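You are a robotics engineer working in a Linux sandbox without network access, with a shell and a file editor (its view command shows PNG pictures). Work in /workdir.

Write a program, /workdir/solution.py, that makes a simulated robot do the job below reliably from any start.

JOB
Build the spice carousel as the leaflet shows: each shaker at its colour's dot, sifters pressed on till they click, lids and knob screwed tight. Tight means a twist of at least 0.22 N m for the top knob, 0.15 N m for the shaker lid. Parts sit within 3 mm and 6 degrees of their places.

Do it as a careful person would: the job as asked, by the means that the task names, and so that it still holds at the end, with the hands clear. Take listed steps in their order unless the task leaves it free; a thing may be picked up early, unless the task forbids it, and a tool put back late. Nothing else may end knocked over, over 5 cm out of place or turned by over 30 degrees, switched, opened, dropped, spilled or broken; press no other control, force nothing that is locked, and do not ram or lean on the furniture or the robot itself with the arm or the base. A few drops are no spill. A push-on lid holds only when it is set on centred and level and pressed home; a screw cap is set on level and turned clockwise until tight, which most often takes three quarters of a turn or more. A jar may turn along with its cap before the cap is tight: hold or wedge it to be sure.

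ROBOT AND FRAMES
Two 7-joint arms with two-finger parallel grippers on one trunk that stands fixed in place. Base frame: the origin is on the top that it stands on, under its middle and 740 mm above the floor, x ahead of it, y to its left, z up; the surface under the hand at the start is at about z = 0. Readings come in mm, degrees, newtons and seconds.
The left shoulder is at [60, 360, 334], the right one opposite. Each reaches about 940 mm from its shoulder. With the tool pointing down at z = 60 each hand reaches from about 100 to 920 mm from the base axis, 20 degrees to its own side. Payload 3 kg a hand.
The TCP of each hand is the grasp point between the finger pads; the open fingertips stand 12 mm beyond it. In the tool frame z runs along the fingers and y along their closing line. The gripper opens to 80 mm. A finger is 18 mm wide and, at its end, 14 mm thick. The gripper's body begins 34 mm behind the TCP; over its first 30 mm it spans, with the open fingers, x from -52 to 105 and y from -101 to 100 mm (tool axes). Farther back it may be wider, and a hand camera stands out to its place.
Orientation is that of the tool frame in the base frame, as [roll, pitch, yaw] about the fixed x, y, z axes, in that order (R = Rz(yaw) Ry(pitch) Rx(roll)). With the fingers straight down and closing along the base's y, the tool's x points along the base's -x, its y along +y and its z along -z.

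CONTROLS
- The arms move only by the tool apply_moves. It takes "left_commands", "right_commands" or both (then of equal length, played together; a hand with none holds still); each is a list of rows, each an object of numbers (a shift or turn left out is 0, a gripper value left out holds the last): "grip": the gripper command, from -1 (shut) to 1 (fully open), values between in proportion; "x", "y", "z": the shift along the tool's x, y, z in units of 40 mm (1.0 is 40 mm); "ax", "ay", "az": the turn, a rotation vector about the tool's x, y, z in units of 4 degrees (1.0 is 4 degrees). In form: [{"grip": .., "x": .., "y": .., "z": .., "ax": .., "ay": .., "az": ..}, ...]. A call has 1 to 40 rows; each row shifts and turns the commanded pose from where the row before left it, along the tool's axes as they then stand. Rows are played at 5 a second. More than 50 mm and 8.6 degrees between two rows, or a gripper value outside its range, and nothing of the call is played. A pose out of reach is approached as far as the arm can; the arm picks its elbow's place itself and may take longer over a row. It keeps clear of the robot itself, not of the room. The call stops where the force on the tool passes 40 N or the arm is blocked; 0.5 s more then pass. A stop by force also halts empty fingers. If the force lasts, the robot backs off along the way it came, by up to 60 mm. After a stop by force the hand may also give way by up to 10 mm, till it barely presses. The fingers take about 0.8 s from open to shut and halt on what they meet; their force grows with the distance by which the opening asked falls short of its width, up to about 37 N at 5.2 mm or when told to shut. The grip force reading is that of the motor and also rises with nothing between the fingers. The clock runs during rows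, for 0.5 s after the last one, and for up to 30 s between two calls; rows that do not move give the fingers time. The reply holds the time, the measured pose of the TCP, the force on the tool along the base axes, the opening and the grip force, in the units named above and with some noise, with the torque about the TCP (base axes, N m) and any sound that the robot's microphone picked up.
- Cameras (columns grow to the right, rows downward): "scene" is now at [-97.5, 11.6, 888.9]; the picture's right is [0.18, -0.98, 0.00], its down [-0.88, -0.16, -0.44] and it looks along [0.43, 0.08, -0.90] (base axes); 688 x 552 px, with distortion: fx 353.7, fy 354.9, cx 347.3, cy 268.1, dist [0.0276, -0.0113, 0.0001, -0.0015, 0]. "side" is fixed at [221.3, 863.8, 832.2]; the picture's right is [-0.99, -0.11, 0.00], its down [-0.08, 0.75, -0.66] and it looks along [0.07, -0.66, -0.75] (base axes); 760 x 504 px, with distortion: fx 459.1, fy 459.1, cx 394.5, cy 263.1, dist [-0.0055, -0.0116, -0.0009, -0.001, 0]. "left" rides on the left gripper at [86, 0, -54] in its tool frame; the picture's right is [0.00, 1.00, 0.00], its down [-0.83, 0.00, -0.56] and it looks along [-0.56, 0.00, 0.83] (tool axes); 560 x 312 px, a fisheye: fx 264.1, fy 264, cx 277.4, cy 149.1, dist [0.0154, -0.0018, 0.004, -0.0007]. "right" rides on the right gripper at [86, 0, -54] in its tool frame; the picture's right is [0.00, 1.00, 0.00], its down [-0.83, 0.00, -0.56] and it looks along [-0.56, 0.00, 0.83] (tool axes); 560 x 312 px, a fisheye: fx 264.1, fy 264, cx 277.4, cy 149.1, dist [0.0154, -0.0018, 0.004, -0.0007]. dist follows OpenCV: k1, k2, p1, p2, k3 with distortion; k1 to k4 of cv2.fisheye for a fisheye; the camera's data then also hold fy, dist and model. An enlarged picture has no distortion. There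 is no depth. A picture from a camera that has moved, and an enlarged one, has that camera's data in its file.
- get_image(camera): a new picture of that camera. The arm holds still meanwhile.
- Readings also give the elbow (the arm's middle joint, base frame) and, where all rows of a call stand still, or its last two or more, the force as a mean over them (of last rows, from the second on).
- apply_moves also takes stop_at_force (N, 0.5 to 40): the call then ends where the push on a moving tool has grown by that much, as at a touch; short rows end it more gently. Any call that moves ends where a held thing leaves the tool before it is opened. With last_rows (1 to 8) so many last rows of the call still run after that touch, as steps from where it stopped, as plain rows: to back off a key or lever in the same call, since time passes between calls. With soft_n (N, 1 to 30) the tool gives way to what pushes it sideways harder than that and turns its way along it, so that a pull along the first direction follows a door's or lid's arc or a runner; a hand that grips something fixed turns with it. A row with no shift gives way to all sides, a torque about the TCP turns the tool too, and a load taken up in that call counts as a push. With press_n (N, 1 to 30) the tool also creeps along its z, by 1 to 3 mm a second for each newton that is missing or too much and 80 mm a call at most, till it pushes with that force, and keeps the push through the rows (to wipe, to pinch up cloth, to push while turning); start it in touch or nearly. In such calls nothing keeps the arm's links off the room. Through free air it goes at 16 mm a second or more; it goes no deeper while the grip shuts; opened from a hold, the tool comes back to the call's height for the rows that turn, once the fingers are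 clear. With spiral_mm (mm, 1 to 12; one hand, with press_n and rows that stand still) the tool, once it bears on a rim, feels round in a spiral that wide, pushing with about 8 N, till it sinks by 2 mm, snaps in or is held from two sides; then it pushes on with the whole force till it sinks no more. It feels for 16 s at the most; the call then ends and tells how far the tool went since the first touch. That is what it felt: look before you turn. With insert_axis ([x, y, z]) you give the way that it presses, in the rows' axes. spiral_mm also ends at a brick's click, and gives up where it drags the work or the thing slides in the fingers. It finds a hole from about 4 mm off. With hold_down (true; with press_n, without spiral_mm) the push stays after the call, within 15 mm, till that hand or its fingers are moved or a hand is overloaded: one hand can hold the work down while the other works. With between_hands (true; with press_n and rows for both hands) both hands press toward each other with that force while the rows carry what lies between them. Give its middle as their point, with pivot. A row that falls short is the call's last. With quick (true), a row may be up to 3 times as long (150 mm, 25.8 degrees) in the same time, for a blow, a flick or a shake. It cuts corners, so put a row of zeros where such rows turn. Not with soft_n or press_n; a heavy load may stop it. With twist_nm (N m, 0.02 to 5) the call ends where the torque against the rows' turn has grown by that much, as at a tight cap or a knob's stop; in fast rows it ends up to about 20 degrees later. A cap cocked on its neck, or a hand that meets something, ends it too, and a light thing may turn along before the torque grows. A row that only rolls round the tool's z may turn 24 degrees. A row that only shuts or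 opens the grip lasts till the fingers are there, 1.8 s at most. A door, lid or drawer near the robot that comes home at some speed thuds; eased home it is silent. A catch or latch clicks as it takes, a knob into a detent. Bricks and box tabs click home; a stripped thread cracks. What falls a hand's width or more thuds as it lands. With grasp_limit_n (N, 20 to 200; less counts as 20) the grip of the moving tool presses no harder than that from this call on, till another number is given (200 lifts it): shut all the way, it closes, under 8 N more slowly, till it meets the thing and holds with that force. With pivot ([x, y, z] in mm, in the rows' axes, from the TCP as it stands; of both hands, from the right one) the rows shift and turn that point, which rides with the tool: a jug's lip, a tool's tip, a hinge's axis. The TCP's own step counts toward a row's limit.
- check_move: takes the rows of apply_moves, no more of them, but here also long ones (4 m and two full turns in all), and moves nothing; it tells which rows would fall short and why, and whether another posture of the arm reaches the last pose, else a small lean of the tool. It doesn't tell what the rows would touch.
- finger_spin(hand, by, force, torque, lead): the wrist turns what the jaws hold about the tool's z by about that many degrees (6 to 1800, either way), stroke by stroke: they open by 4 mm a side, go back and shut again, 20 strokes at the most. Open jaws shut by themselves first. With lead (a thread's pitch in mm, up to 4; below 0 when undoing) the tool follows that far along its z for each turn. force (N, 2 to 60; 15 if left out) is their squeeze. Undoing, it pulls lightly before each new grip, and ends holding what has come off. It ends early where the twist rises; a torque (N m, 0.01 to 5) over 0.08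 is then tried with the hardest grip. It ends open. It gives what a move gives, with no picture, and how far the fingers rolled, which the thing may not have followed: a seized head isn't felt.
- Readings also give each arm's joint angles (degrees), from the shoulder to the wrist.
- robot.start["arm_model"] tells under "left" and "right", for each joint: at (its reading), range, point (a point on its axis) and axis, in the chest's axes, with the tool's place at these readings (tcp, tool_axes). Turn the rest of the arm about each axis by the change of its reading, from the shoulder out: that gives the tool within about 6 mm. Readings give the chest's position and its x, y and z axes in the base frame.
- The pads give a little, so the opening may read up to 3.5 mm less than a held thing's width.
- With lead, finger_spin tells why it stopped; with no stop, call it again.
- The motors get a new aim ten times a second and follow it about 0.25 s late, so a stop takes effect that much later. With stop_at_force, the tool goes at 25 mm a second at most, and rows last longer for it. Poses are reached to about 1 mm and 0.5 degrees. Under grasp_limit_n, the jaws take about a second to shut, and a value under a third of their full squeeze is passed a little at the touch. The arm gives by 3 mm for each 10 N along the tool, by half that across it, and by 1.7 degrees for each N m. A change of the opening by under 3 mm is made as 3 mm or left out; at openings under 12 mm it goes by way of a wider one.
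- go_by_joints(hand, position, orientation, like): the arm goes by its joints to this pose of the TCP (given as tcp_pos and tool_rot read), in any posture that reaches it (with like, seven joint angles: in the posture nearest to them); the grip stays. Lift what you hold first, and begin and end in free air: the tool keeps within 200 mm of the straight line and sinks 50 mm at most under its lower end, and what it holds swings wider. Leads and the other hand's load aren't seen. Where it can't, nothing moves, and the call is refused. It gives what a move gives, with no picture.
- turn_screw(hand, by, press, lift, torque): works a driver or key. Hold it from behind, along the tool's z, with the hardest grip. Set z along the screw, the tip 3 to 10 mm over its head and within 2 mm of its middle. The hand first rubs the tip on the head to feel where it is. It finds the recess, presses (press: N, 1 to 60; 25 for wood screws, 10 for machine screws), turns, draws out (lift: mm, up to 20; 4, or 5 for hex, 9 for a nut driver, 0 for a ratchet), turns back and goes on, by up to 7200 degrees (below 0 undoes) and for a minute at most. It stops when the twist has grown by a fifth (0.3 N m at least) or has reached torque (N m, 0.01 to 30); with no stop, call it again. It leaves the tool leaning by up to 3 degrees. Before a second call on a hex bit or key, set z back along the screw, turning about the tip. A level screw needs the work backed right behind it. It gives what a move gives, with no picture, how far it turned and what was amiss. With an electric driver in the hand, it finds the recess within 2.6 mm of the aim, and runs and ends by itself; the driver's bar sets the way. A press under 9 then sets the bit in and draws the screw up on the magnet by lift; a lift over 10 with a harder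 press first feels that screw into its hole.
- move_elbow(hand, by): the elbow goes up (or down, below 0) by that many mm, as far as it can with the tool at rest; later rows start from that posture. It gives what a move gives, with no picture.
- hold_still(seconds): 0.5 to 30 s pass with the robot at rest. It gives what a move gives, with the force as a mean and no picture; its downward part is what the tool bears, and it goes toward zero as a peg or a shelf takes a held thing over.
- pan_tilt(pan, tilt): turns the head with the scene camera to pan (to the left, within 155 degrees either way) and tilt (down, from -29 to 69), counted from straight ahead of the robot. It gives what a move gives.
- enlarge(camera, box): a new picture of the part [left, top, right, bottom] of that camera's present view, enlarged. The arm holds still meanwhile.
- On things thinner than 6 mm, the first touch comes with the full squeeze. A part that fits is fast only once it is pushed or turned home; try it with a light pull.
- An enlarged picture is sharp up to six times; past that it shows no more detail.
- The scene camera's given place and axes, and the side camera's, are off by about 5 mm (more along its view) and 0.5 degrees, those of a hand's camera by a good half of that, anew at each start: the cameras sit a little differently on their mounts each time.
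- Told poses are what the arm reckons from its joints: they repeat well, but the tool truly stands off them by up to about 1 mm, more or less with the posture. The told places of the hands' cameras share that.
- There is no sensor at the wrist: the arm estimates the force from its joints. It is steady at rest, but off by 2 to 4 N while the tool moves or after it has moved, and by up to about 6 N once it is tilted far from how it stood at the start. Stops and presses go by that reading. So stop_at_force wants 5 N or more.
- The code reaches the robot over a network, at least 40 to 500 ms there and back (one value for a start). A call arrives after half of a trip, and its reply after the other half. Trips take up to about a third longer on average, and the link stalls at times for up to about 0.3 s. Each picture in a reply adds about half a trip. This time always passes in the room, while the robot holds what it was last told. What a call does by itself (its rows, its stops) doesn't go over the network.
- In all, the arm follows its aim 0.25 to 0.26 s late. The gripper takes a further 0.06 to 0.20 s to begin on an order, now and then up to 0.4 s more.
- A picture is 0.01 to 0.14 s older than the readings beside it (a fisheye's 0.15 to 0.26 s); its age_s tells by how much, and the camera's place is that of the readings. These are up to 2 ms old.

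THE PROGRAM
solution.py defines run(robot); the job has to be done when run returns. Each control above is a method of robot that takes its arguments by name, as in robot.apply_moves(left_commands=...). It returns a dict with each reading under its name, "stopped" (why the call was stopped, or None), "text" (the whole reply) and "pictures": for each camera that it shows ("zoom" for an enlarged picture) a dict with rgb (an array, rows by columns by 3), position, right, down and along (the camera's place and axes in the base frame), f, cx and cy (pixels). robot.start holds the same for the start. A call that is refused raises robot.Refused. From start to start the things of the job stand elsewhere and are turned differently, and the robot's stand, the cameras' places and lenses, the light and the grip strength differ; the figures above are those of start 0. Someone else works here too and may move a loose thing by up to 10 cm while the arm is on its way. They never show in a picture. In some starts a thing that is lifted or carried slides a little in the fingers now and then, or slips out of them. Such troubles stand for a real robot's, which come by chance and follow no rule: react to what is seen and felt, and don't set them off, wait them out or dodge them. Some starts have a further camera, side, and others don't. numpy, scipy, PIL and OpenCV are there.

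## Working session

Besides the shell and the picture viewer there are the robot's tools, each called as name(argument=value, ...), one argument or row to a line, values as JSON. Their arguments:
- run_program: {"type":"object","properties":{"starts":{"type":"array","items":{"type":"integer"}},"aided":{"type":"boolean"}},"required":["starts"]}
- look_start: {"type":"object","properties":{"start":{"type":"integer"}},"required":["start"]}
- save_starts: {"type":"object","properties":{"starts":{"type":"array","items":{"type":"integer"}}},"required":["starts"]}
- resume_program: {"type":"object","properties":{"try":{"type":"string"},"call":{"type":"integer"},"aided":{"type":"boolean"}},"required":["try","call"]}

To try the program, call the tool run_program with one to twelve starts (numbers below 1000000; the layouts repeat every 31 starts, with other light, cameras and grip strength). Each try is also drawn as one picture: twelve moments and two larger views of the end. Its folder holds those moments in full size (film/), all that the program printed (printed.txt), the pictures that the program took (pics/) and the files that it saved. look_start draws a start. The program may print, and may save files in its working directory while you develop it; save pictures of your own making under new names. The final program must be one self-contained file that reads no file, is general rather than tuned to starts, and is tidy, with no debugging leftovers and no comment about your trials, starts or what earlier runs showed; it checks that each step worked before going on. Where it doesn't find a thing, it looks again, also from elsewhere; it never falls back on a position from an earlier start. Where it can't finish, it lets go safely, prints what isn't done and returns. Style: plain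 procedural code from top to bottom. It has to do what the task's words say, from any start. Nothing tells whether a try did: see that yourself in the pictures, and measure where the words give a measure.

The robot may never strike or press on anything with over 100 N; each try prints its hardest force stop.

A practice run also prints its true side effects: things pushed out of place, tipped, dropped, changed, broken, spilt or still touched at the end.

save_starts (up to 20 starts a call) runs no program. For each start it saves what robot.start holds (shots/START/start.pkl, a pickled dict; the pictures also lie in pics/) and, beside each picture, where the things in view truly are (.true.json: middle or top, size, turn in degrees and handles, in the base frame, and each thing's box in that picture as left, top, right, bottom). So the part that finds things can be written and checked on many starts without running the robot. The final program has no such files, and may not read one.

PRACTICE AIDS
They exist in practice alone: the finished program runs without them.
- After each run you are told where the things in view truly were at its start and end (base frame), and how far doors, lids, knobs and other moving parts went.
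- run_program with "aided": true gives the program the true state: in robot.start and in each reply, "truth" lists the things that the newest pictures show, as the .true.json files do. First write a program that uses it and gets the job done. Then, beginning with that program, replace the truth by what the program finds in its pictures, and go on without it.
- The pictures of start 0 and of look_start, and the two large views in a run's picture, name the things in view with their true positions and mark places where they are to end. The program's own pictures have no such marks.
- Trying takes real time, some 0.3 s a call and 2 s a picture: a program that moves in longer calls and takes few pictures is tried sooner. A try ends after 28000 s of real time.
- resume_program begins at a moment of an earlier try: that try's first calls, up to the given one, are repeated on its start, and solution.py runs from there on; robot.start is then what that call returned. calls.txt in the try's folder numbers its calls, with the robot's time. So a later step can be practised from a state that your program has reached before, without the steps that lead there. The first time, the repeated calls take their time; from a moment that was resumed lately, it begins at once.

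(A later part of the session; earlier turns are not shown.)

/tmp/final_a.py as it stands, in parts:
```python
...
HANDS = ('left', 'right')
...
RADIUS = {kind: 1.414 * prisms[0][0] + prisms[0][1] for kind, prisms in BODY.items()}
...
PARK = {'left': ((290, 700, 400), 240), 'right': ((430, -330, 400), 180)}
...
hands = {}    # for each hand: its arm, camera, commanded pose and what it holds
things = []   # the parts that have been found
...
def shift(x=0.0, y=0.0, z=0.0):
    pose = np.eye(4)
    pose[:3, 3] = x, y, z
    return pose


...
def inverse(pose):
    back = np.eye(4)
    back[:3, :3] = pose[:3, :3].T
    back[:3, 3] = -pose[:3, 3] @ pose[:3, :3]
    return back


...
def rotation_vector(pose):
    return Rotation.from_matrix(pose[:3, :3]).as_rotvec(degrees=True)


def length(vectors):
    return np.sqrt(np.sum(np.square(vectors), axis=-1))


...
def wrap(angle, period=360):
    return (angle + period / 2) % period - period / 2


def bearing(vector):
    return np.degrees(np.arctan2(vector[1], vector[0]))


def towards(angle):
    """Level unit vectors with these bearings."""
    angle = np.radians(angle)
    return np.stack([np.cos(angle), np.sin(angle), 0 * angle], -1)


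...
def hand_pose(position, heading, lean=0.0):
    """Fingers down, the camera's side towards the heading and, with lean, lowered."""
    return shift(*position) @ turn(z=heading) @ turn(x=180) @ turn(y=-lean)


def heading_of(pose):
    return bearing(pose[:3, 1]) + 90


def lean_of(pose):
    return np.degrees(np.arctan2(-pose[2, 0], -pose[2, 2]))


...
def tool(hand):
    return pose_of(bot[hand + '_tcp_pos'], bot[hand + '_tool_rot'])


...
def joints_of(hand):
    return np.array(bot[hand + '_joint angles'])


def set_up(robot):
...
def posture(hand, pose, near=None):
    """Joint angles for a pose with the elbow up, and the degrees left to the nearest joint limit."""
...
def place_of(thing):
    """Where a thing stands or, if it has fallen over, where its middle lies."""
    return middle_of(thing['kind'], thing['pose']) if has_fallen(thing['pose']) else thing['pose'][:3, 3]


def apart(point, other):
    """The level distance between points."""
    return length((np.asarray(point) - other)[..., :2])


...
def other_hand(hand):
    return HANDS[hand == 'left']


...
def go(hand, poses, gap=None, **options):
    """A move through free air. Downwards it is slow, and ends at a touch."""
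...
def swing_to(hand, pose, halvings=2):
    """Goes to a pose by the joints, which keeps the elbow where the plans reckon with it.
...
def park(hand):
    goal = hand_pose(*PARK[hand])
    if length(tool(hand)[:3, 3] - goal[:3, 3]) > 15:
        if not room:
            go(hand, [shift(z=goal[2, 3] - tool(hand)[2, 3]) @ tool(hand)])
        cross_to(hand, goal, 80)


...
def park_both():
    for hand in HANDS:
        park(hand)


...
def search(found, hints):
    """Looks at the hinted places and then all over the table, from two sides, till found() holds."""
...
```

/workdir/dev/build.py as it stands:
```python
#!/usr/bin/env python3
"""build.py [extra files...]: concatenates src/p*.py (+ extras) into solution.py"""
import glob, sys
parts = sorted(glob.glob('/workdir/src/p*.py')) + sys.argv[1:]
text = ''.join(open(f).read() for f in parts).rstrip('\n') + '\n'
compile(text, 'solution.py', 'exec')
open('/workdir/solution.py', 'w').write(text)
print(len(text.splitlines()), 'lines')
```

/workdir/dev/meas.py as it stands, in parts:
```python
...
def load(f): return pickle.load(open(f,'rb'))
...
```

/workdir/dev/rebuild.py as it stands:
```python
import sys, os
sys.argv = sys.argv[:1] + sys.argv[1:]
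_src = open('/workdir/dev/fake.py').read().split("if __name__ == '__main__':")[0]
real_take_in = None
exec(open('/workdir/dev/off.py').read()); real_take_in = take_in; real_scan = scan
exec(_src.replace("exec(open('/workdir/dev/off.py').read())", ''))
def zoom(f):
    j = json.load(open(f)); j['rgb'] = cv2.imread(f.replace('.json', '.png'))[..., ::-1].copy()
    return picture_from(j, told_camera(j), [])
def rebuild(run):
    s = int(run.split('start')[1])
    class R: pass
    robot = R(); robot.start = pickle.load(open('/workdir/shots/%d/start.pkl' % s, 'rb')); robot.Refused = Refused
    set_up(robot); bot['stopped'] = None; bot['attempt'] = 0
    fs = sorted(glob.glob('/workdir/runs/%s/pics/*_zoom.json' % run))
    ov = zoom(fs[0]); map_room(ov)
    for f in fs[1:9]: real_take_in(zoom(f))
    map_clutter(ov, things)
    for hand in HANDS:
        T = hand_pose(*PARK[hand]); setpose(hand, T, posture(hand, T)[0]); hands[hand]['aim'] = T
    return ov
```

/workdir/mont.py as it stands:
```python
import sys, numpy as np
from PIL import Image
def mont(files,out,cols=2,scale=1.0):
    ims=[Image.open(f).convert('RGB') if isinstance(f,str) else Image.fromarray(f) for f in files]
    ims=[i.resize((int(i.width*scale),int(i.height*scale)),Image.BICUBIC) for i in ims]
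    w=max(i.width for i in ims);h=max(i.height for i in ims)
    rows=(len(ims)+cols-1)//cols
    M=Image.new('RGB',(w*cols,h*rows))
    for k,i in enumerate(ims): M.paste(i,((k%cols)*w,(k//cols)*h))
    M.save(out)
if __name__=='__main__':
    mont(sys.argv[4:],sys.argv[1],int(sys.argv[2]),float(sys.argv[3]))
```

View /workdir/v/a.png

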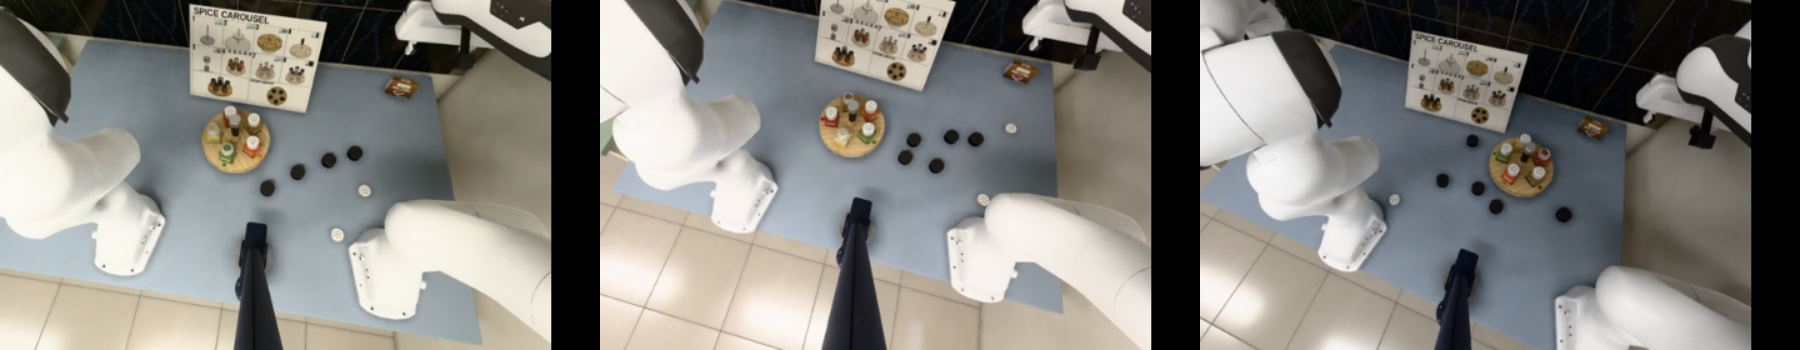

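```bash
cd /workdir && cat dev/probe_self.py; echo -----; cat dev/probe_stuck.py; ls runs | sed 's/_start.*//' | uniq -c | tr '\n' ' '; grep -l "probe\|check_move" runs/0[23]*/solution.py | tr '\n' ' '
```

```text
import pickle
def long_row(a, b):
    step = inverse(a) @ b
    return dict(zip(('x', 'y', 'z', 'ax', 'ay', 'az'), np.r_[step[:3, 3] / 40, rotation_vector(step) / 4].tolist()))
def run(robot):
    set_up(robot); park_both(); out = []
    rng = np.random.default_rng(0)
    for hand in ('right', 'left'):
        park(other_hand(hand))
        sign = 1 if hand == 'right' else -1
        for home in ((340, 0), (340, 250 * sign), (400, -300 * sign)):
            for heading0 in (180, 90, 270, 0):
                H = hand_pose([*home, 260], heading0 + (bearing(np.array(home) - hands[hand]['shoulder'][:2])))
                if posture(hand, H)[1] < 3: continue
                try: cross_to(hand, H, 50)
                except Exception as e: print(hand, home, heading0, e); continue
                for k in range(22):
                    heading = heading_of(H) + rng.uniform(-45, 45); lean = rng.choice([0, 0, 12, 25, -12, -25]); z = rng.choice([15, 15, 60, 110, 180, 260])
                    if home[1] == 0: target = np.array([0, 0, z]); ang = rng.uniform(-70, 70)
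                    elif home[0] == 340: target = np.array([55, 360 * sign, z]); ang = -sign * rng.uniform(0, 80)
                    else: target = np.array([55, -360 * sign, z]); ang = sign * rng.uniform(-10, 70)
                    far = 280 if home[1] == 0 else 350
                    poses = [hand_pose(target + d * towards(ang), heading, lean) for d in np.arange(far, far - 240, -7)]
                    rows = [long_row(a, b) for a, b in zip([tool(hand)] + poses, poses)]
                    try: text = robot.check_move(**{hand + '_commands': rows})['text']
                    except robot.Refused as e: text = 'REFUSED ' + str(e)
                    out.append((hand, poses, text))
        park(hand)
    pickle.dump((out, hands), open('probe.pkl', 'wb'))
    for o in out[:4]: print(o[2][:900])
-----


def run(robot):
    t, h, r, b, d, start = pickle.load(open(sorted(__import__('glob').glob('/workdir/runs/031_start7/state_c*.pkl'))[-3], 'rb'))
    now = {k: v for k, v in robot.start.items() if k != 'pictures'}
    robot.start.update(start); things[:] = t; hands.update(h); room[:] = r; bot.update(b, robot=robot); bot.update(now)
    hand = 'right'
    def attempt(pose):
        joints = posture(hand, pose)[0]
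        angles = Rotation.from_matrix(pose[:3, :3]).as_euler('xyz', degrees=True)
        try:
            r = call('go_by_joints', hand=hand, position=pose[:3, 3].tolist(), orientation=angles.tolist(), like=joints.tolist())
            print('OK', pose[:3, 3].round(), joints.round(), joints_of(hand).round(), r['stopped'])
        except robot.Refused as e:
            print('REFUSED', pose[:3, 3].round(), e)
    print(tool(hand)[:3, 3], joints_of(hand))
    here = tool(hand)
    attempt(shift(z=50) @ here)
    attempt(shift(60, -60, 120) @ here)
    attempt(shift(100, -120, 150) @ here)
    attempt(hand_pose((263.6, 338.8, 221.7), 220, -12))
    attempt(hand_pose((400, 100, 250), 220, -12))
    attempt(hand_pose((263.6, 338.8, 221.7), 220, -12))
    attempt(hand_pose((400, 100, 250), 220, -12))
    attempt(hand_pose((1200, 100, 250), 220, -12))
    attempt(hand_pose((300, -600, 250), 100, 0))
    attempt(hand_pose((300, 200, 300), 100, 0))
    attempt(hand_pose((300, 200, 300), 330, 0))
    attempt(hand_pose((300, 200, 300), 120, 0))
    attempt(hand_pose((302, 200, 300), 120, 0))
import pickle
      1 002       1 003       1 004       1 005       1 006       1 007       1 008       1 009       1 010       1 011       1 012       1 013       6 014       1 015       3 016       3 017       8 018       1 019       1 020       1 021       1 022       2 023       2 024       2 025       4 026       1 027       8 028       1 029       1 030       6 031       1 032       1 033       6 034       6 035       6 036       1 037       1 038       6 039       8 040       2 041       4 042       4 043 runs/020_start6/solution.py runs/021_start6/solution.py runs/022_start8/solution.py runs/023_start0/solution.py runs/023_start3/solution.py runs/024_start3/solution.py runs/024_start34/solution.py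 runs/025_start3/solution.py runs/025_start39/solution.py runs/026_start0/solution.py runs/026_start13/solution.py runs/026_start2/solution.py runs/026_start3/solution.py runs/027_start13/solution.py runs/028_start1/solution.py runs/028_start10/solution.py runs/028_start13/solution.py runs/028_start2/solution.py runs/028_start4/solution.py runs/028_start5/solution.py runs/028_start7/solution.py runs/028_start9/solution.py runs/029_start7/solution.py runs/032_start7/solution.py 
```

```bash
cd /workdir && ls runs/*/probe.pkl; for f in runs/*/probe.pkl; do cut -c1-700 $(dirname $f)/printed.txt | tail -12; done; python3 - <<'E'
import pickle,glob,collections,re
for f in glob.glob('/workdir/runs/*/probe.pkl'):
    d=pickle.load(open(f,'rb'))
    try:
        out=d[0]; print(f,len(out)); c=collections.Counter(re.sub(r'[-\d.]+','N',l)[:200] for o in out for l in o[2].splitlines())
        for k,v in c.most_common(12): print(v,k)
    except Exception as e: print(f,e)
E
```

```text
runs/020_start6/probe.pkl
runs/032_start7/probe.pkl
mast left hand would fall short: row 3 (row 3: the arm would meet the robot's body; short by 108.0 mm and 0.0 degrees; no clear posture reaches the last pose from here)
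mast left hand would fall short: row 3 (row 3: the arm would meet the robot's body; short by 148.0 mm and 0.0 degrees; no clear posture reaches the last pose from here)
mast left hand would fall short: row 3 (row 3: the arm would meet the robot's body; short by 97.0 mm and 0.0 degrees; no clear posture reaches the last pose from here)
own left hand would fall short: row 3 (row 3: the arm would meet the robot's body; short by 260.0 mm and 0.0 degrees; no clear posture reaches the last pose from here)
own left hand would fall short: row 3 (row 3: the arm would meet the robot's body; short by 191.0 mm and 0.0 degrees; no clear posture reaches the last pose from here)
right hand would fall short: row 1, 2, 3, 4, 5, 6, 7, 8, 9, 10, 11, 12, 13, 14, 15, 16, 17, 18, 19, 20, 21, 22, 23, 24, 25, 26, 27, 28, 29, 30, 31, 32, 33, 34, 35 (row 1: joint 4 at its end (1 is at the shoulder); short by 217.0 mm and 14.0 degrees; no clear posture reaches the last pose from here)
right hand would fall short: row 1, 2, 3, 4, 5, 6, 7, 8, 9, 10, 11, 12, 13, 14, 15, 16, 17, 18, 19, 20, 21, 22, 23, 24, 25, 26, 27, 28, 29, 30, 31, 32 (row 1: the arm would meet the other arm; short by 91.0 mm and 12.0 degrees; another posture of the arm reaches the last pose)
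every row is in reach
right hand would fall short: row 1, 2, 3, 4, 5, 6, 7, 8, 9, 10, 11, 12, 13, 14, 15, 16, 17, 18, 19, 20, 21, 22, 23, 24, 25, 33 (row 1: joint 2, 4 at its end (1 is at the shoulder); short by 145.0 mm and 16.0 degrees; another posture of the arm reaches the last pose)
/workdir/runs/020_start6/probe.pkl 476
/workdir/runs/020_start6/probe.pkl 2
/workdir/runs/032_start7/probe.pkl 528
20 left hand would fall short: row N, N, N, N, N, N, N, N, N, N, N, N, N, N (row N: the arm would meet the robot's body; short by N mm and N degrees; no clear posture reaches the last pose from here)
16 every row is in reach
15 right hand would fall short: row N, N, N, N, N, N, N, N, N, N, N, N, N, N (row N: the arm would meet the robot's body; short by N mm and N degrees; no clear posture reaches the last pose from here)
15 left hand would fall short: row N, N, N, N, N, N, N, N, N, N, N, N, N, N, N (row N: the arm would meet the robot's body; short by N mm and N degrees; no clear posture reaches the last pose from here)
15 left hand would fall short: row N, N, N, N, N, N, N, N, N, N, N, N, N, N, N, N, N, N, N, N, N, N, N, N, N, N, N, N, N, N, N, N, N, N, N (row N: the arm would meet the other arm; short by N mm and N de
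14 right hand would fall short: row N, N, N, N, N, N, N, N, N, N, N, N, N (row N: the arm would meet the robot's body; short by N mm and N degrees; no clear posture reaches the last pose from here)
12 left hand would fall short: row N, N, N, N, N, N, N, N, N, N, N, N, N (row N: the arm would meet the robot's body; short by N mm and N degrees; no clear posture reaches the last pose from here)
8 right hand would fall short: row N, N, N, N, N, N, N, N, N, N, N, N (row N: the arm would meet the robot's body; short by N mm and N degrees; no clear posture reaches the last pose from here)
8 right hand would fall short: row N, N, N, N, N, N, N, N, N, N, N, N, N, N, N, N, N, N, N, N, N, N, N, N, N, N, N, N, N, N, N, N, N, N, N (row N: the arm would meet the robot's body; short by N mm and 
8 right hand would fall short: row N, N, N, N, N, N, N, N, N, N, N, N, N, N, N (row N: the arm would meet the robot's body; short by N mm and N degrees; no clear posture reaches the last pose from here)
8 left hand would fall short: row N, N, N, N, N, N, N, N, N, N, N, N, N, N, N, N (row N: the arm would meet the robot's body; short by N mm and N degrees; no clear posture reaches the last pose from her
8 left hand would fall short: row N, N, N, N, N, N, N, N, N (row N: the arm would meet the robot's body; short by N mm and N degrees; no clear posture reaches the last pose from here)
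```

```bash
cd /workdir && cat > /tmp/r3.py <<'E'
exec(open('/workdir/dev/off.py').read())
import re
out, H = pickle.load(open('/workdir/runs/032_start7/probe.pkl','rb'))
hands.update(H)
rows=[]
for hand, poses, text in out:
    last = poses[-1][:3,3]
    near = min(HANDS, key=lambda h: apart(last, hands[h]['shoulder']))
    if apart(last, hands[near]['shoulder'])>150: continue
    m = re.search(r'fall short: row ([\d, ]+) \(row \d+: ([^;]*);', text)
    if not m: print('all ok', hand, near); continue
    bad = [int(x) for x in m.group(1).split(',')]
    first = len(poses)
    while first in bad: first -= 1
    if first == 0: continue
    p = poses[first-1]; w = p[:3,3]-hands[near]['shoulder']
    rows.append((hand==near, int(p[2,3]), round(lean_of(p)), round(wrap(heading_of(p)-bearing(w))), round(bearing(w)*(1 if near=='right' else -1)), round(length(w[:2])), hand[0], m.group(2)[-22:], bad[0]==first+1))
for r in sorted(rows):
    if r[1]<=60: print(r)
E
python3 /tmp/r3.py; cat runs/032_start7/calls.txt | tail -1; ls -la --time-style=full-iso runs/032_start7 | head
```

```text
(False, 15, -25, -76, 32, 213, 'r', " meet the robot's body", True)
(False, 15, -25, -63, 44, 213, 'l', " meet the robot's body", True)
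(False, 15, -25, -34, 63, 201, 'r', " meet the robot's body", True)
(False, 15, -25, 33, 35, 213, 'r', " meet the robot's body", True)
(False, 15, -25, 40, 21, 205, 'l', " meet the robot's body", True)
(False, 15, -25, 41, 63, 222, 'r', " meet the robot's body", True)
(False, 15, -25, 42, 76, 307, 'r', " meet the robot's body", True)
(False, 15, -25, 84, 47, 206, 'r', " meet the robot's body", True)
(False, 15, -25, 87, 68, 201, 'r', " meet the robot's body", True)
(False, 15, -25, 93, 62, 201, 'l', " meet the robot's body", True)
(False, 15, -25, 149, 18, 170, 'l', 'uld meet the other arm', False)
(False, 15, -25, 151, 58, 165, 'l', " meet the robot's body", True)
(False, 15, -25, 176, 29, 178, 'l', 'uld meet the other arm', False)
(False, 15, -12, -122, 76, 174, 'l', " meet the robot's body", True)
(False, 15, -12, -96, 32, 206, 'r', " meet the robot's body", True)
(False, 15, -12, -85, 40, 206, 'l', " meet the robot's body", True)
(False, 15, -12, -14, 13, 184, 'r', 'uld meet the other arm', True)
(False, 15, -12, 10, 71, 173, 'l', 'uld meet the other arm', True)
(False, 15, 0, -179, 22, 212, 'l', " meet the robot's body", True)
(False, 15, 0, -179, 58, 214, 'r', " meet the robot's body", True)
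(False, 15, 0, -156, 76, 202, 'l', " meet the robot's body", True)
(False, 15, 0, -155, 29, 206, 'r', " meet the robot's body", True)
(False, 15, 0, -121, 7, 233, 'l', 'uld meet the other arm', True)
(False, 15, 0, -97, 38, 206, 'l', " meet the robot's body", True)
(False, 15, 0, -90, 50, 207, 'l', " meet the robot's body", True)
(False, 15, 0, -83, 14, 205, 'r', " meet the robot's body", True)
(False, 15, 0, -79, 20, 205, 'l', " meet the robot's body", True)
(False, 15, 0, -34, 27, 156, 'r', 'uld meet the other arm', True)
(False, 15, 0, 12, 43, 157, 'l', " meet the robot's body", True)
(False, 15, 0, 94, 30, 206, 'l', " meet the robot's body", True)
(False, 15, 0, 111, 80, 202, 'l', " meet the robot's body", False)
(False, 15, 0, 135, 1, 226, 'r', 'uld meet the other arm', True)
(False, 15, 0, 155, 76, 202, 'r', " meet the robot's body", True)
(False, 15, 0, 163, 70, 208, 'l', " meet the robot's body", True)
(False, 15, 0, 180, 28, 213, 'l', " meet the robot's body", True)
(False, 15, 12, -176, 51, 228, 'l', " meet the robot's body", True)
(False, 15, 12, -141, 58, 179, 'r', " meet the robot's body", True)
(False, 15, 12, -123, 42, 199, 'r', " meet the robot's body", True)
(False, 15, 12, -34, 12, 156, 'l', 'uld meet the other arm', False)
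(False, 15, 12, -18, 52, 151, 'l', " meet the robot's body", True)
(False, 15, 12, 69, 36, 192, 'r', " meet the robot's body", True)
(False, 15, 12, 79, 23, 212, 'r', 'uld meet the other arm', True)
(False, 15, 12, 119, 19, 198, 'l', " meet the robot's body", True)
(False, 15, 12, 130, 7, 191, 'l', " meet the robot's body", True)
(False, 15, 25, -105, 48, 214, 'l', " meet the robot's body", True)
(False, 15, 25, -85, 68, 201, 'l', " meet the robot's body", True)
(False, 15, 25, 11, 50, 137, 'l', " meet the robot's body", True)
(False, 15, 25, 24, 70, 138, 'l', " meet the robot's body", True)
(False, 15, 25, 137, 5, 205, 'l', " meet the robot's body", True)
(False, 15, 25, 164, 47, 339, 'r', " meet the robot's body", True)
(False, 60, -25, 28, 13, 254, 'r', 'uld meet the other arm', True)
(False, 60, -25, 99, 45, 199, 'l', " meet the robot's body", True)
(False, 60, -12, -83, 44, 213, 'r', " meet the robot's body", True)
(False, 60, -12, -65, 69, 208, 'l', " meet the robot's body", True)
(False, 60, -12, -44, 48, 221, 'r', 'uld meet the other arm', True)
(False, 60, -12, 119, 28, 184, 'l', " meet the robot's body", True)
(False, 60, -12, 152, 32, 185, 'r', " meet the robot's body", True)
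(False, 60, -12, 160, 3, 191, 'r', " meet the robot's body", True)
(False, 60, -12, 165, 11, 198, 'l', 'uld meet the other arm', False)
(False, 60, 0, -149, 20, 198, 'r', " meet the robot's body", True)
(False, 60, 0, -72, 27, 198, 'r', " meet the robot's body", True)
(False, 60, 0, -7, 71, 166, 'r', 'uld meet the other arm', True)
(False, 60, 0, -3, 80, 153, 'r', 'uld meet the other arm', True)
(False, 60, 0, 37, 50, 186, 'r', 'uld meet the other arm', True)
(False, 60, 0, 41, 9, 163, 'l', 'uld meet the other arm', False)
(False, 60, 0, 90, 9, 205, 'l', 'uld meet the other arm', False)
(False, 60, 0, 122, 51, 193, 'r', " meet the robot's body", True)
(False, 60, 0, 130, 57, 179, 'l', " meet the robot's body", True)
(False, 60, 12, -118, 35, 199, 'r', 'uld meet the other arm', True)
(False, 60, 12, -85, 54, 207, 'l', " meet the robot's body", True)
(False, 60, 12, 37, 15, 156, 'r', 'uld meet the other arm', True)
(False, 60, 12, 72, 76, 195, 'l', " meet the robot's body", True)
(False, 60, 12, 98, 25, 205, 'r', " meet the robot's body", True)
(False, 60, 25, -128, 25, 226, 'l', 'uld meet the other arm', True)
(False, 60, 25, -21, 50, 137, 'l', 'uld meet the other arm', True)
(False, 60, 25, -1, 68, 131, 'l', " meet the robot's body", True)
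(False, 60, 25, 1, 24, 135, 'r', " meet the robot's body", True)
(False, 60, 25, 56, 29, 164, 'l', " meet the robot's body", True)
(False, 60, 25, 74, 71, 187, 'l', " meet the robot's body", True)
(True, 15, -25, -142, 69, 159, 'l', " meet the robot's body", True)
(True, 15, -25, -138, 27, 156, 'r', " meet the robot's body", True)
(True, 15, -25, -91, 54, 207, 'r', " meet the robot's body", True)
(True, 15, -25, -35, -5, 198, 'r', " meet the robot's body", True)
(True, 15, -25, 22, 50, 207, 'r', " meet the robot's body", True)
(True, 15, -25, 76, 46, 206, 'r', " meet the robot's body", True)
(True, 15, -25, 122, 34, 171, 'r', " meet the robot's body", True)
(True, 15, -12, -179, 7, 198, 'l', " meet the robot's body", True)
(True, 15, -12, -178, 56, 200, 'l', " meet the robot's body", True)
(True, 15, -12, -162, 50, 200, 'r', " meet the robot's body", True)
(True, 15, -12, -143, 52, 172, 'r', '(1 is at the shoulder)', True)
(True, 15, -12, -136, 2, 156, 'r', " meet the robot's body", True)
(True, 15, -12, -69, 66, 208, 'r', " meet the robot's body", True)
(True, 15, -12, -13, 5, 282, 'l', '(1 is at the shoulder)', True)
(True, 15, -12, -9, 51, 284, 'r', '(1 is at the shoulder)', True)
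(True, 15, -12, 21, 14, 198, 'r', '(1 is at the shoulder)', False)
(True, 15, -12, 28, 53, 172, 'l', " meet the robot's body", True)
(True, 15, -12, 87, 65, 208, 'r', " meet the robot's body", True)
(True, 15, -12, 113, 10, 191, 'r', " meet the robot's body", True)
(True, 15, -12, 129, 43, 164, 'r', " meet the robot's body", True)
(True, 15, -12, 139, -8, 156, 'l', " meet the robot's body", True)
(True, 15, -12, 159, 20, 191, 'l', " meet the robot's body", True)
(True, 15, -12, 164, 61, 193, 'l', " meet the robot's body", True)
(True, 15, -12, 172, 48, 200, 'l', " meet the robot's body", True)
(True, 15, 0, -168, 31, 213, 'r', " meet the robot's body", True)
(True, 15, 0, -105, 14, 205, 'r', " meet the robot's body", True)
(True, 15, 0, -92, 56, 207, 'l', " meet the robot's body", True)
(True, 15, 0, -89, 16, 205, 'l', " meet the robot's body", True)
(True, 15, 0, -45, 71, 180, 'l', " meet the robot's body", True)
(True, 15, 0, -43, 50, 165, 'r', " meet the robot's body", True)
(True, 15, 0, -37, 3, 156, 'r', " meet the robot's body", True)
(True, 15, 0, -34, 21, 156, 'r', " meet the robot's body", True)
(True, 15, 0, -26, 65, 159, 'r', " meet the robot's body", True)
(True, 15, 0, -23, 69, 159, 'l', " meet the robot's body", True)
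(True, 15, 0, -22, 40, 171, 'r', " meet the robot's body", False)
(True, 15, 0, 4, 30, 157, 'l', " meet the robot's body", True)
(True, 15, 0, 33, 23, 163, 'r', " meet the robot's body", True)
(True, 15, 0, 40, 14, 149, 'l', " meet the robot's body", True)
(True, 15, 0, 118, 6, 198, 'l', " meet the robot's body", True)
(True, 15, 0, 126, -3, 184, 'l', " meet the robot's body", True)
(True, 15, 0, 135, 16, 170, 'l', " meet the robot's body", True)
(True, 15, 0, 137, 54, 179, 'r', " meet the robot's body", True)
(True, 15, 0, 166, 44, 213, 'l', " meet the robot's body", True)
(True, 15, 0, 178, 58, 214, 'l', " meet the robot's body", True)
(True, 15, 12, -141, -9, 191, 'l', " meet the robot's body", True)
(True, 15, 12, -104, 37, 213, 'l', " meet the robot's body", True)
(True, 15, 12, -23, -4, 184, 'l', " meet the robot's body", True)
(True, 15, 12, 28, 63, 187, 'l', '(1 is at the shoulder)', True)
(True, 15, 12, 49, 44, 164, 'r', " meet the robot's body", True)
(True, 15, 12, 92, 58, 207, 'l', " meet the robot's body", True)
(True, 15, 12, 164, 13, 226, 'r', " meet the robot's body", True)
(True, 15, 25, -153, -7, 212, 'l', " meet the robot's body", True)
(True, 15, 25, -102, 20, 212, 'r', " meet the robot's body", True)
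(True, 15, 25, -58, 16, 170, 'l', " meet the robot's body", True)
(True, 15, 25, 27, 22, 149, 'l', '(1 is at the shoulder)', True)
(True, 15, 25, 96, 70, 208, 'l', " meet the robot's body", True)
(True, 15, 25, 134, 25, 219, 'r', " meet the robot's body", True)
(True, 60, -25, -157, 23, 170, 'r', " meet the robot's body", True)
(True, 60, -25, -153, 22, 163, 'r', '(1 is at the shoulder)', True)
(True, 60, -25, -91, 31, 227, 'r', '(1 is at the shoulder)', True)
(True, 60, -25, -35, 25, 233, 'l', " meet the robot's body", True)
(True, 60, -25, 51, 21, 233, 'r', '(1 is at the shoulder)', True)
(True, 60, -25, 61, 25, 219, 'l', " meet the robot's body", True)
(True, 60, -25, 75, 48, 235, 'r', '(1 is at the shoulder)', True)
(True, 60, -25, 94, 8, 219, 'r', '(1 is at the shoulder)', True)
(True, 60, -25, 170, 53, 172, 'l', " meet the robot's body", True)
(True, 60, -12, -174, 45, 206, 'l', '(1 is at the shoulder)', True)
(True, 60, -12, 53, 30, 213, 'r', '(1 is at the shoulder)', True)
(True, 60, -12, 66, 61, 208, 'r', " meet the robot's body", True)
(True, 60, 0, -176, 48, 242, 'l', '(1 is at the shoulder)', True)
(True, 60, 0, -147, 55, 235, 'l', '(1 is at the shoulder)', True)
(True, 60, 0, -31, 50, 235, 'r', '(1 is at the shoulder)', True)
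(True, 60, 0, 25, 41, 234, 'r', '(1 is at the shoulder)', True)
(True, 60, 12, -127, 70, 201, 'r', " meet the robot's body", True)
(True, 60, 12, -39, 35, 213, 'l', '(1 is at the shoulder)', True)
(True, 60, 12, 25, 26, 212, 'l', '(1 is at the shoulder)', True)
(True, 60, 12, 171, 7, 240, 'r', " meet the robot's body", True)
(True, 60, 25, 14, 10, 177, 'l', '(1 is at the shoulder)', True)
(True, 60, 25, 91, 31, 234, 'l', '(1 is at the shoulder)', True)
(True, 60, 25, 113, 38, 220, 'l', " meet the robot's body", True)
(True, 60, 25, 138, 71, 236, 'r', " meet the robot's body", False)
593 295.7 s apply_moves
total 5484
drwxr-xr-x   4 agent agent    4096 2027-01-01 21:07:58.374494679 +0000 .
drwxr-xr-x 112 agent agent    4096 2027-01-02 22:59:54.678422169 +0000 ..
-rw-r--r--   1 agent agent   13418 1970-01-01 00:00:00.000000000 +0000 calls.txt
drwxr-xr-x   2 agent agent    4096 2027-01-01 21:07:58.310494676 +0000 film
-rw-r--r--   1 agent agent 1337991 1970-01-01 00:00:00.000000000 +0000 film.png
drwxr-xr-x   2 agent agent    4096 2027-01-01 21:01:30.498525873 +0000 pics
-rw-r--r--   1 agent agent     867 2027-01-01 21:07:46.814494191 +0000 printed.txt
-rw-r--r--   1 agent agent 4138959 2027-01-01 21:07:46.814494191 +0000 probe.pkl
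-rw-r--r--   1 agent agent   96781 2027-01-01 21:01:30.105356292 +0000 solution.py
```

```bash
cd /workdir && cat > /tmp/r4.py <<'E'
exec(open('/workdir/dev/rebuild.py').read())
SH = np.array([[60, 360, 0], [60, -360, 0]])
for L in range(18):
    best = None
    for d in sorted(glob.glob('/workdir/runs/0[2-4]*_start*'), reverse=True):
        if int(d.split('start')[1]) % 31 != L: continue
        for f in sorted(glob.glob(d + '/state_c*.pkl'))[:7]:
            st = pickle.load(open(f, 'rb'))
            if len(st[0]) >= 20 and st[3].get('site') is None: best = st
        if best: break
    if not best: print(L, 'none'); continue
    t = sorted(best[0], key=lambda x: apart(SH, place_of(x)).min() - RADIUS[x['kind']])[:2]
    m = sorted(best[0], key=lambda x: apart(np.zeros(3), place_of(x)) - RADIUS[x['kind']])[:2]
    print(L, [(x['kind'], place_of(x)[:2].round().tolist(), round(apart(SH, place_of(x)).min())) for x in t], '| mast', [(x['kind'], place_of(x)[:2].round().tolist()) for x in m])
for s in (18, 19, 20, 21):
    rebuild('043_start%d' % s)
    print(s, [(x['kind'], place_of(x)[:2].round().tolist(), round(apart(SH, place_of(x)).min())) for x in sorted(things, key=lambda x: apart(SH, place_of(x)).min())[:3]])
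    things.clear()
    for f in sorted(glob.glob('/workdir/runs/043_start%d/pics/*_zoom.json' % s))[-4:]:
        p = zoom(f); print('   ', f[-13:], [(x['kind'], place_of(x)[:2].round().tolist(), round(apart(SH, place_of(x)).min())) for x in real_scan(p, []) if x['kind'] in ('sifter', 'lid')])
E
python3 /tmp/r4.py
```

```text
0 [('foot', [229.0, 329.0], 172), ('sifter', [193.0, -299.0], 146)] | mast [('sifter', [120.0, -1.0]), ('sifter', [130.0, -132.0])]
1 [('sifter', [160.0, -250.0], 148), ('ring', [172.0, 213.0], 185)] | mast [('sifter', [125.0, 70.0]), ('sifter', [166.0, -182.0])]
2 [('ring', [205.0, 361.0], 145), ('foot', [158.0, 187.0], 199)] | mast [('sifter', [83.0, 35.0]), ('sifter', [116.0, -104.0])]
3 [('rack', [256.0, 504.0], 243), ('sifter', [163.0, -216.0], 177)] | mast [('sifter', [116.0, -12.0]), ('ring', [161.0, 93.0])]
4 [('rack', [272.0, 491.0], 250), ('sifter', [233.0, -329.0], 176)] | mast [('sifter', [134.0, -68.0]), ('ring', [150.0, 99.0])]
5 [('foot', [225.0, 215.0], 220), ('rack', [207.0, 580.0], 264)] | mast [('sifter', [122.0, 7.0]), ('sifter', [121.0, -119.0])]
6 [('sifter', [192.0, -259.0], 167), ('sleeve', [280.0, 317.0], 224)] | mast [('sifter', [153.0, -71.0]), ('sifter', [243.0, -74.0])]
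7 [('ring', [252.0, 327.0], 195), ('lid', [275.0, -293.0], 226)] | mast [('sifter', [109.0, 66.0]), ('sifter', [146.0, 141.0])]
8 [('foot', [276.0, 277.0], 231), ('lid', [158.0, 160.0], 223)] | mast [('sifter', [94.0, 110.0]), ('sifter', [174.0, -21.0])]
9 [('sifter', [194.0, -269.0], 162), ('sleeve', [187.0, 264.0], 159)] | mast [('sifter', [161.0, 61.0]), ('sifter', [131.0, -129.0])]
10 [('sifter', [200.0, -266.0], 169), ('foot', [286.0, 257.0], 249)] | mast [('sifter', [151.0, -21.0]), ('sleeve', [100.0, 136.0])]
11 [('rack', [298.0, 448.0], 254), ('sifter', [205.0, -205.0], 212)] | mast [('foot', [197.0, 78.0]), ('sifter', [190.0, -57.0])]
12 [('lid', [240.0, -274.0], 200), ('ring', [274.0, 222.0], 255)] | mast [('sifter', [113.0, 27.0]), ('sifter', [121.0, -115.0])]
13 [('ring', [191.0, 249.0], 171), ('sifter', [236.0, -300.0], 186)] | mast [('sifter', [97.0, -7.0]), ('sifter', [179.0, -152.0])]
14 [('sifter', [143.0, -209.0], 172), ('sifter', [209.0, -258.0], 181)] | mast [('sifter', [114.0, 122.0]), ('sifter', [205.0, -66.0])]
15 [('foot', [238.0, 223.0], 225), ('sifter', [92.0, -176.0], 187)] | mast [('sifter', [159.0, 52.0]), ('sifter', [92.0, -176.0])]
16 [('sifter', [115.0, -198.0], 171), ('ring', [212.0, 205.0], 217)] | mast [('sifter', [132.0, -15.0]), ('sifter', [211.0, -57.0])]
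17 [('sifter', [108.0, -209.0], 158), ('ring', [203.0, 262.0], 173)] | mast [('sifter', [94.0, 98.0]), ('sifter', [160.0, 26.0])]
18 [('sifter', [91.0, -241.0], 123), ('sifter', [236.0, -324.0], 180), ('sifter', [153.0, -160.0], 220)]
    821_zoom.json []
    824_zoom.json [('sifter', [236.0, -317.0], 182), ('sifter', [91.0, -233.0], 131), ('lid', [266.0, -107.0], 326)]
    827_zoom.json []
    830_zoom.json [('sifter', [236.0, -317.0], 181), ('sifter', [90.0, -232.0], 131), ('lid', [265.0, -107.0], 326)]
19 [('sifter', [163.0, -238.0], 160), ('sifter', [62.0, -135.0], 225), ('lid', [259.0, -208.0], 250)]
    745_zoom.json []
    749_zoom.json [('sifter', [183.0, -362.0], 123), ('lid', [384.0, -325.0], 326), ('lid', [256.0, -205.0], 250)]
    753_zoom.json []
    757_zoom.json [('sifter', [183.0, -362.0], 123), ('lid', [384.0, -325.0], 326), ('lid', [256.0, -206.0], 250)]
20 [('sifter', [157.0, 297.0], 116), ('sifter', [70.0, 139.0], 221), ('foot', [296.0, 289.0], 247)]
    852_zoom.json [('lid', [262.0, -41.0], 377), ('lid', [302.0, 32.0], 407), ('lid', [479.0, 107.0], 489)]
    855_zoom.json [('sifter', [158.0, 283.0], 124), ('lid', [278.0, 157.0], 297)]
    858_zoom.json [('lid', [262.0, -42.0], 377), ('lid', [302.0, 32.0], 407), ('lid', [479.0, 107.0], 489)]
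    861_zoom.json [('sifter', [158.0, 283.0], 125), ('lid', [278.0, 157.0], 298)]
21 [('sifter', [115.0, -223.0], 148), ('sifter', [286.0, -292.0], 236), ('sleeve', [158.0, 145.0], 236)]
    936_zoom.json []
    937_zoom.json []
    938_zoom.json []
    940_zoom.json []
```

```bash
cd /workdir && cat > dev/probe_pillar.py <<'E'

import pickle
def long_row(a, b):
    step = inverse(a) @ b
    return dict(zip(('x', 'y', 'z', 'ax', 'ay', 'az'), np.r_[step[:3, 3] / 40, rotation_vector(step) / 4].tolist()))
def run(robot):
    set_up(robot); park_both(); out = []
    for owner in HANDS:
        sign = 1 if owner == 'right' else -1
        for hand in (other_hand(owner), owner):
            park(other_hand(hand))
            for ang in (-15, 0, 20, 40, 60, 80, 100):
                axis = hands[owner]['shoulder'] * [1, 1, 0]
                for flip, lean0 in ((0, 20), (180, -35)):
                    if hand == owner and ang not in (0, 40, 80): continue
                    H = hand_pose(axis + 260 * towards(sign * min(ang, 60)) + [0, 0, 170], sign * ang + flip, lean0)
                    j, spare = posture(hand, H)
                    if spare < 1: print(owner, hand, ang, flip, 'no posture', j.round()); continue
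                    try:
                        go(hand, [shift(z=max(0, 230 - tool(hand)[2, 3])) @ tool(hand)]); swing_to(hand, shift(z=60) @ H); go(hand, [H])
                    except Exception as e: print(owner, hand, ang, flip, e); hands[hand]['aim'] = tool(hand); continue
                    for lean, off, z in ((31, 0, 16.5), (31, -20, 16.5), (31, 20, 16.5), (25, 0, 16.2), (45, 0, 60), (12, 0, 15), (25, 0, 80), (0, 0, 128)) if not flip else ((-50, 0, 16.3), (-50, 30, 16.3), (-50, -30, 16.3), (-35, 0, 16.5)):
                        poses = [hand_pose(axis + d * towards(sign * ang) + [0, 0, z], sign * (ang + off) + flip, lean) for d in np.arange(174, 94, -2)]
                        rows = [long_row(a, b) for a, b in zip([tool(hand)] + poses, poses)]
                        try: text = robot.check_move(**{hand + '_commands': rows})['text']
                        except robot.Refused as e: text = 'REFUSED ' + str(e)
                        out.append((owner, hand, ang, lean, off, z, poses, text, joints_of(other_hand(hand))))
            try:
                go(hand, [shift(z=max(0, 230 - tool(hand)[2, 3])) @ tool(hand)]); swing_to(hand, hand_pose(*PARK[hand]))
            except Exception as e: print('park', e)
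    pickle.dump((out, hands), open('probe.pkl', 'wb'))
E
python3 dev/build.py dev/probe_pillar.py
```

```text
2154 lines
```

run_program(
  starts=[19],
)

```text
start 19: the program ran to its end; ended at 306 s after 312 calls; force stops 0; side effects: none; picture: runs/045_start19/film.png
truly, at the start (base frame, mm): carousel foot middle [320.0, 90.0, 79.0], turned -90.0 degrees; glide ring middle [198.0, 116.0, 5.0], turned 28.0 degrees; jar rack middle [353.0, 441.0, 31.0], turned -132.0 degrees; handle sleeve middle [496.0, 60.0, 30.0], turned 16.0 degrees; cumin shaker middle [541.0, -212.0, 42.0], turned -59.0 degrees; chilli shaker middle [414.0, -50.0, 42.0], turned -113.0 degrees; garlic shaker middle [473.0, -320.0, 42.0], turned -72.0 degrees; oregano shaker middle [459.0, -122.0, 42.0], turned -101.0 degrees; paprika shaker middle [452.0, -217.0, 42.0], turned -93.0 degrees; top knob middle [480.0, 153.0, 12.0], turned -55.0 degrees; sifter middle [214.0, -36.0, 5.0], turned -35.0 degrees; shaker lid middle [314.0, -49.0, 12.0], turned -149.0 degrees; sifter middle [95.0, -11.0, 5.0], turned 121.0 degrees; shaker lid middle [331.0, -123.0, 12.0], turned -118.0 degrees; sifter middle [61.0, -135.0, 5.0], turned -129.0 degrees; shaker lid middle [258.0, -208.0, 12.0], turned -99.0 degrees
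truly, at the end (base frame, mm): carousel foot middle [320.0, 90.0, 79.0], turned -90.0 degrees; glide ring middle [198.0, 116.0, 5.0], turned 28.0 degrees; jar rack middle [353.0, 441.0, 31.0], turned -132.0 degrees; handle sleeve middle [496.0, 60.0, 30.0], turned 16.0 degrees; cumin shaker middle [541.0, -212.0, 42.0], turned -59.0 degrees; chilli shaker middle [414.0, -50.0, 42.0], turned -113.0 degrees; garlic shaker middle [473.0, -320.0, 42.0], turned -72.0 degrees; oregano shaker middle [459.0, -122.0, 42.0], turned -101.0 degrees; paprika shaker middle [452.0, -217.0, 42.0], turned -93.0 degrees; top knob middle [480.0, 153.0, 12.0], turned -55.0 degrees; sifter middle [214.0, -36.0, 5.0], turned -35.0 degrees; shaker lid middle [314.0, -49.0, 12.0], turned -149.0 degrees; sifter middle [95.0, -11.0, 5.0], turned 121.0 degrees; shaker lid middle [331.0, -123.0, 12.0], turned -118.0 degrees; sifter middle [61.0, -135.0, 5.0], turned -129.0 degrees; shaker lid middle [258.0, -208.0, 12.0], turned -99.0 degrees
left right -15 0 no posture [  68.   76.    0.   20.   15.   96. -127.]
left right -15 180 no posture [ 65.  76.   0.  20.  25. 105.  52.]
left right 0 180 no posture [62. 66.  0. 39. 30. 92. 59.]
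right left -15 0 no posture [  68.   76.    0.   20.   15.   96. -127.]
right left -15 180 no posture [ 65.  76.   0.  20.  25. 105.  52.]
right left 0 0 the left arm finds no way
right left 0 180 no posture [62. 65.  0. 41. 30. 91. 58.]
right left 20 0 the left arm finds no way
right left 20 180 the left arm finds no way
```

```bash
cd /workdir && cat > /tmp/r5.py <<'E'
exec(open('/workdir/dev/off.py').read())
import re
out, H = pickle.load(open(sys.argv[1],'rb'))
hands.update(H)
line = {}
for owner, hand, ang, lean, off, z, poses, text, jo in out:
    m = re.search(r'fall short: row ([\d, ]+) \(row \d+: ([^;]*);', text)
    if not m: res = 'ok'
    else:
        bad = [int(x) for x in m.group(1).split(',')]
        first = len(poses)
        while first in bad: first -= 1
        why = 'B' if 'body' in m.group(2) else 'A' if 'other arm' in m.group(2) else 'J' + ''.join(re.findall(r'\d', m.group(2).split('at its')[0]))
        res = ('%d' % apart(poses[first-1][:3,3], hands[owner]['shoulder']) if first else '--') + why + ('' if bad[0] == first + 1 else '?')
    line.setdefault((owner, hand, ang), []).append('%d/%d/%d:%s' % (lean, off, z, res))
for k, v in line.items(): print(k[0][0], k[1][0], '%4d' % k[2], ' '.join('%-15s' % x for x in v))
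E
python3 /tmp/r5.py runs/045_start19/probe.pkl
```

```text
l r    0 31/0/16:120A    31/-20/16:130J? 31/20/16:126B   25/0/16:128A    45/0/60:110A    12/0/15:142B    25/0/80:140A    0/0/128:--A    
l r   20 31/0/16:124A    31/-20/16:128A  31/20/16:128A   25/0/16:130B    45/0/60:110A    12/0/15:144B    25/0/80:130B    0/0/128:--A     -50/0/16:124B   -50/30/16:128B  -50/-30/16:128B -35/0/16:150B  
l r   40 31/0/16:124B    31/-20/16:127A  31/20/16:127B   25/0/16:130B    45/0/60:109A    12/0/15:145B    25/0/80:130B    0/0/128:--A     -50/0/16:125B   -50/30/16:127B  -50/-30/16:127B -35/0/16:151B  
l r   60 31/0/16:123B    31/-20/16:128B  31/20/16:128B   25/0/16:130B    45/0/60:109B    12/0/15:144B    25/0/80:130B    0/0/128:--A     -50/0/16:126B   -50/30/16:128B  -50/-30/16:128B -35/0/16:152B  
l r   80 31/0/16:122B    31/-20/16:128B  31/20/16:128B   25/0/16:130B    45/0/60:110B    12/0/15:144B    25/0/80:130B    0/0/128:166A    -50/0/16:123B   -50/30/16:--B   -50/-30/16:126B -35/0/16:150B  
l r  100 31/0/16:122B    31/-20/16:126B  31/20/16:136B   25/0/16:128B    45/0/60:--B     12/0/15:144B    25/0/80:128B    0/0/128:146A    -50/0/16:--B    -50/30/16:--B   -50/-30/16:126B -35/0/16:--B   
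l l    0 31/0/16:140J47  31/-20/16:132J47 31/20/16:150B   25/0/16:166J47  45/0/60:108B    12/0/15:--J47   25/0/80:--B     0/0/128:--J4    -50/0/16:124B   -50/30/16:126B  -50/-30/16:126B -35/0/16:150B  
l l   40 31/0/16:140J47  31/-20/16:132J47 31/20/16:150B   25/0/16:163J47  45/0/60:108B    12/0/15:--J47   25/0/80:--B     0/0/128:--J4    -50/0/16:125B   -50/30/16:127B  -50/-30/16:127B -35/0/16:151B  
l l   80 31/0/16:140J47  31/-20/16:132J47 31/20/16:150B   25/0/16:166J47  45/0/60:111J14  12/0/15:--B     25/0/80:--B     0/0/128:--B     -50/0/16:126B   -50/30/16:--B   -50/-30/16:128B -35/0/16:152B  
r l   40 31/0/16:124B    31/-20/16:127B  31/20/16:127B   25/0/16:130B    45/0/60:108B    12/0/15:144B    25/0/80:130A    0/0/128:134A    -50/0/16:125B   -50/30/16:127B  -50/-30/16:127B -35/0/16:151B  
r l   60 31/0/16:123B    31/-20/16:128B  31/20/16:128B   25/0/16:130B    45/0/60:109B    12/0/15:144B    25/0/80:130B    0/0/128:164A    -50/0/16:126B   -50/30/16:128B  -50/-30/16:128B -35/0/16:152B  
r l   80 31/0/16:122B    31/-20/16:128A  31/20/16:126B   25/0/16:130B    45/0/60:110B    12/0/15:144B    25/0/80:128B    0/0/128:--A     -50/0/16:126B   -50/30/16:--B   -50/-30/16:128B -35/0/16:152B  
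r l  100 31/0/16:120B    31/-20/16:126B  31/20/16:134B   25/0/16:126B    45/0/60:--B     12/0/15:142B    25/0/80:126B    0/0/128:--B     -50/0/16:--B    -50/30/16:--B   -50/-30/16:126B -35/0/16:--B   
r r    0 31/0/16:140J47  31/-20/16:132J47 31/20/16:150B   25/0/16:166J47  45/0/60:108B    12/0/15:--J47   25/0/80:--B     0/0/128:--J4    -50/0/16:124B   -50/30/16:126B  -50/-30/16:126B -35/0/16:148B  
r r   40 31/0/16:140J47  31/-20/16:132J47 31/20/16:150B   25/0/16:163J47  45/0/60:109B    12/0/15:--J47   25/0/80:--B     0/0/128:--J4    -50/0/16:125B   -50/30/16:127B  -50/-30/16:127B -35/0/16:151B  
r r   80 31/0/16:140J47  31/-20/16:132J47 31/20/16:150B   25/0/16:164J47  45/0/60:111J14  12/0/15:--B     25/0/80:--B     0/0/128:--B     -50/0/16:123B   -50/30/16:--B   -50/-30/16:128B -35/0/16:150B  
```

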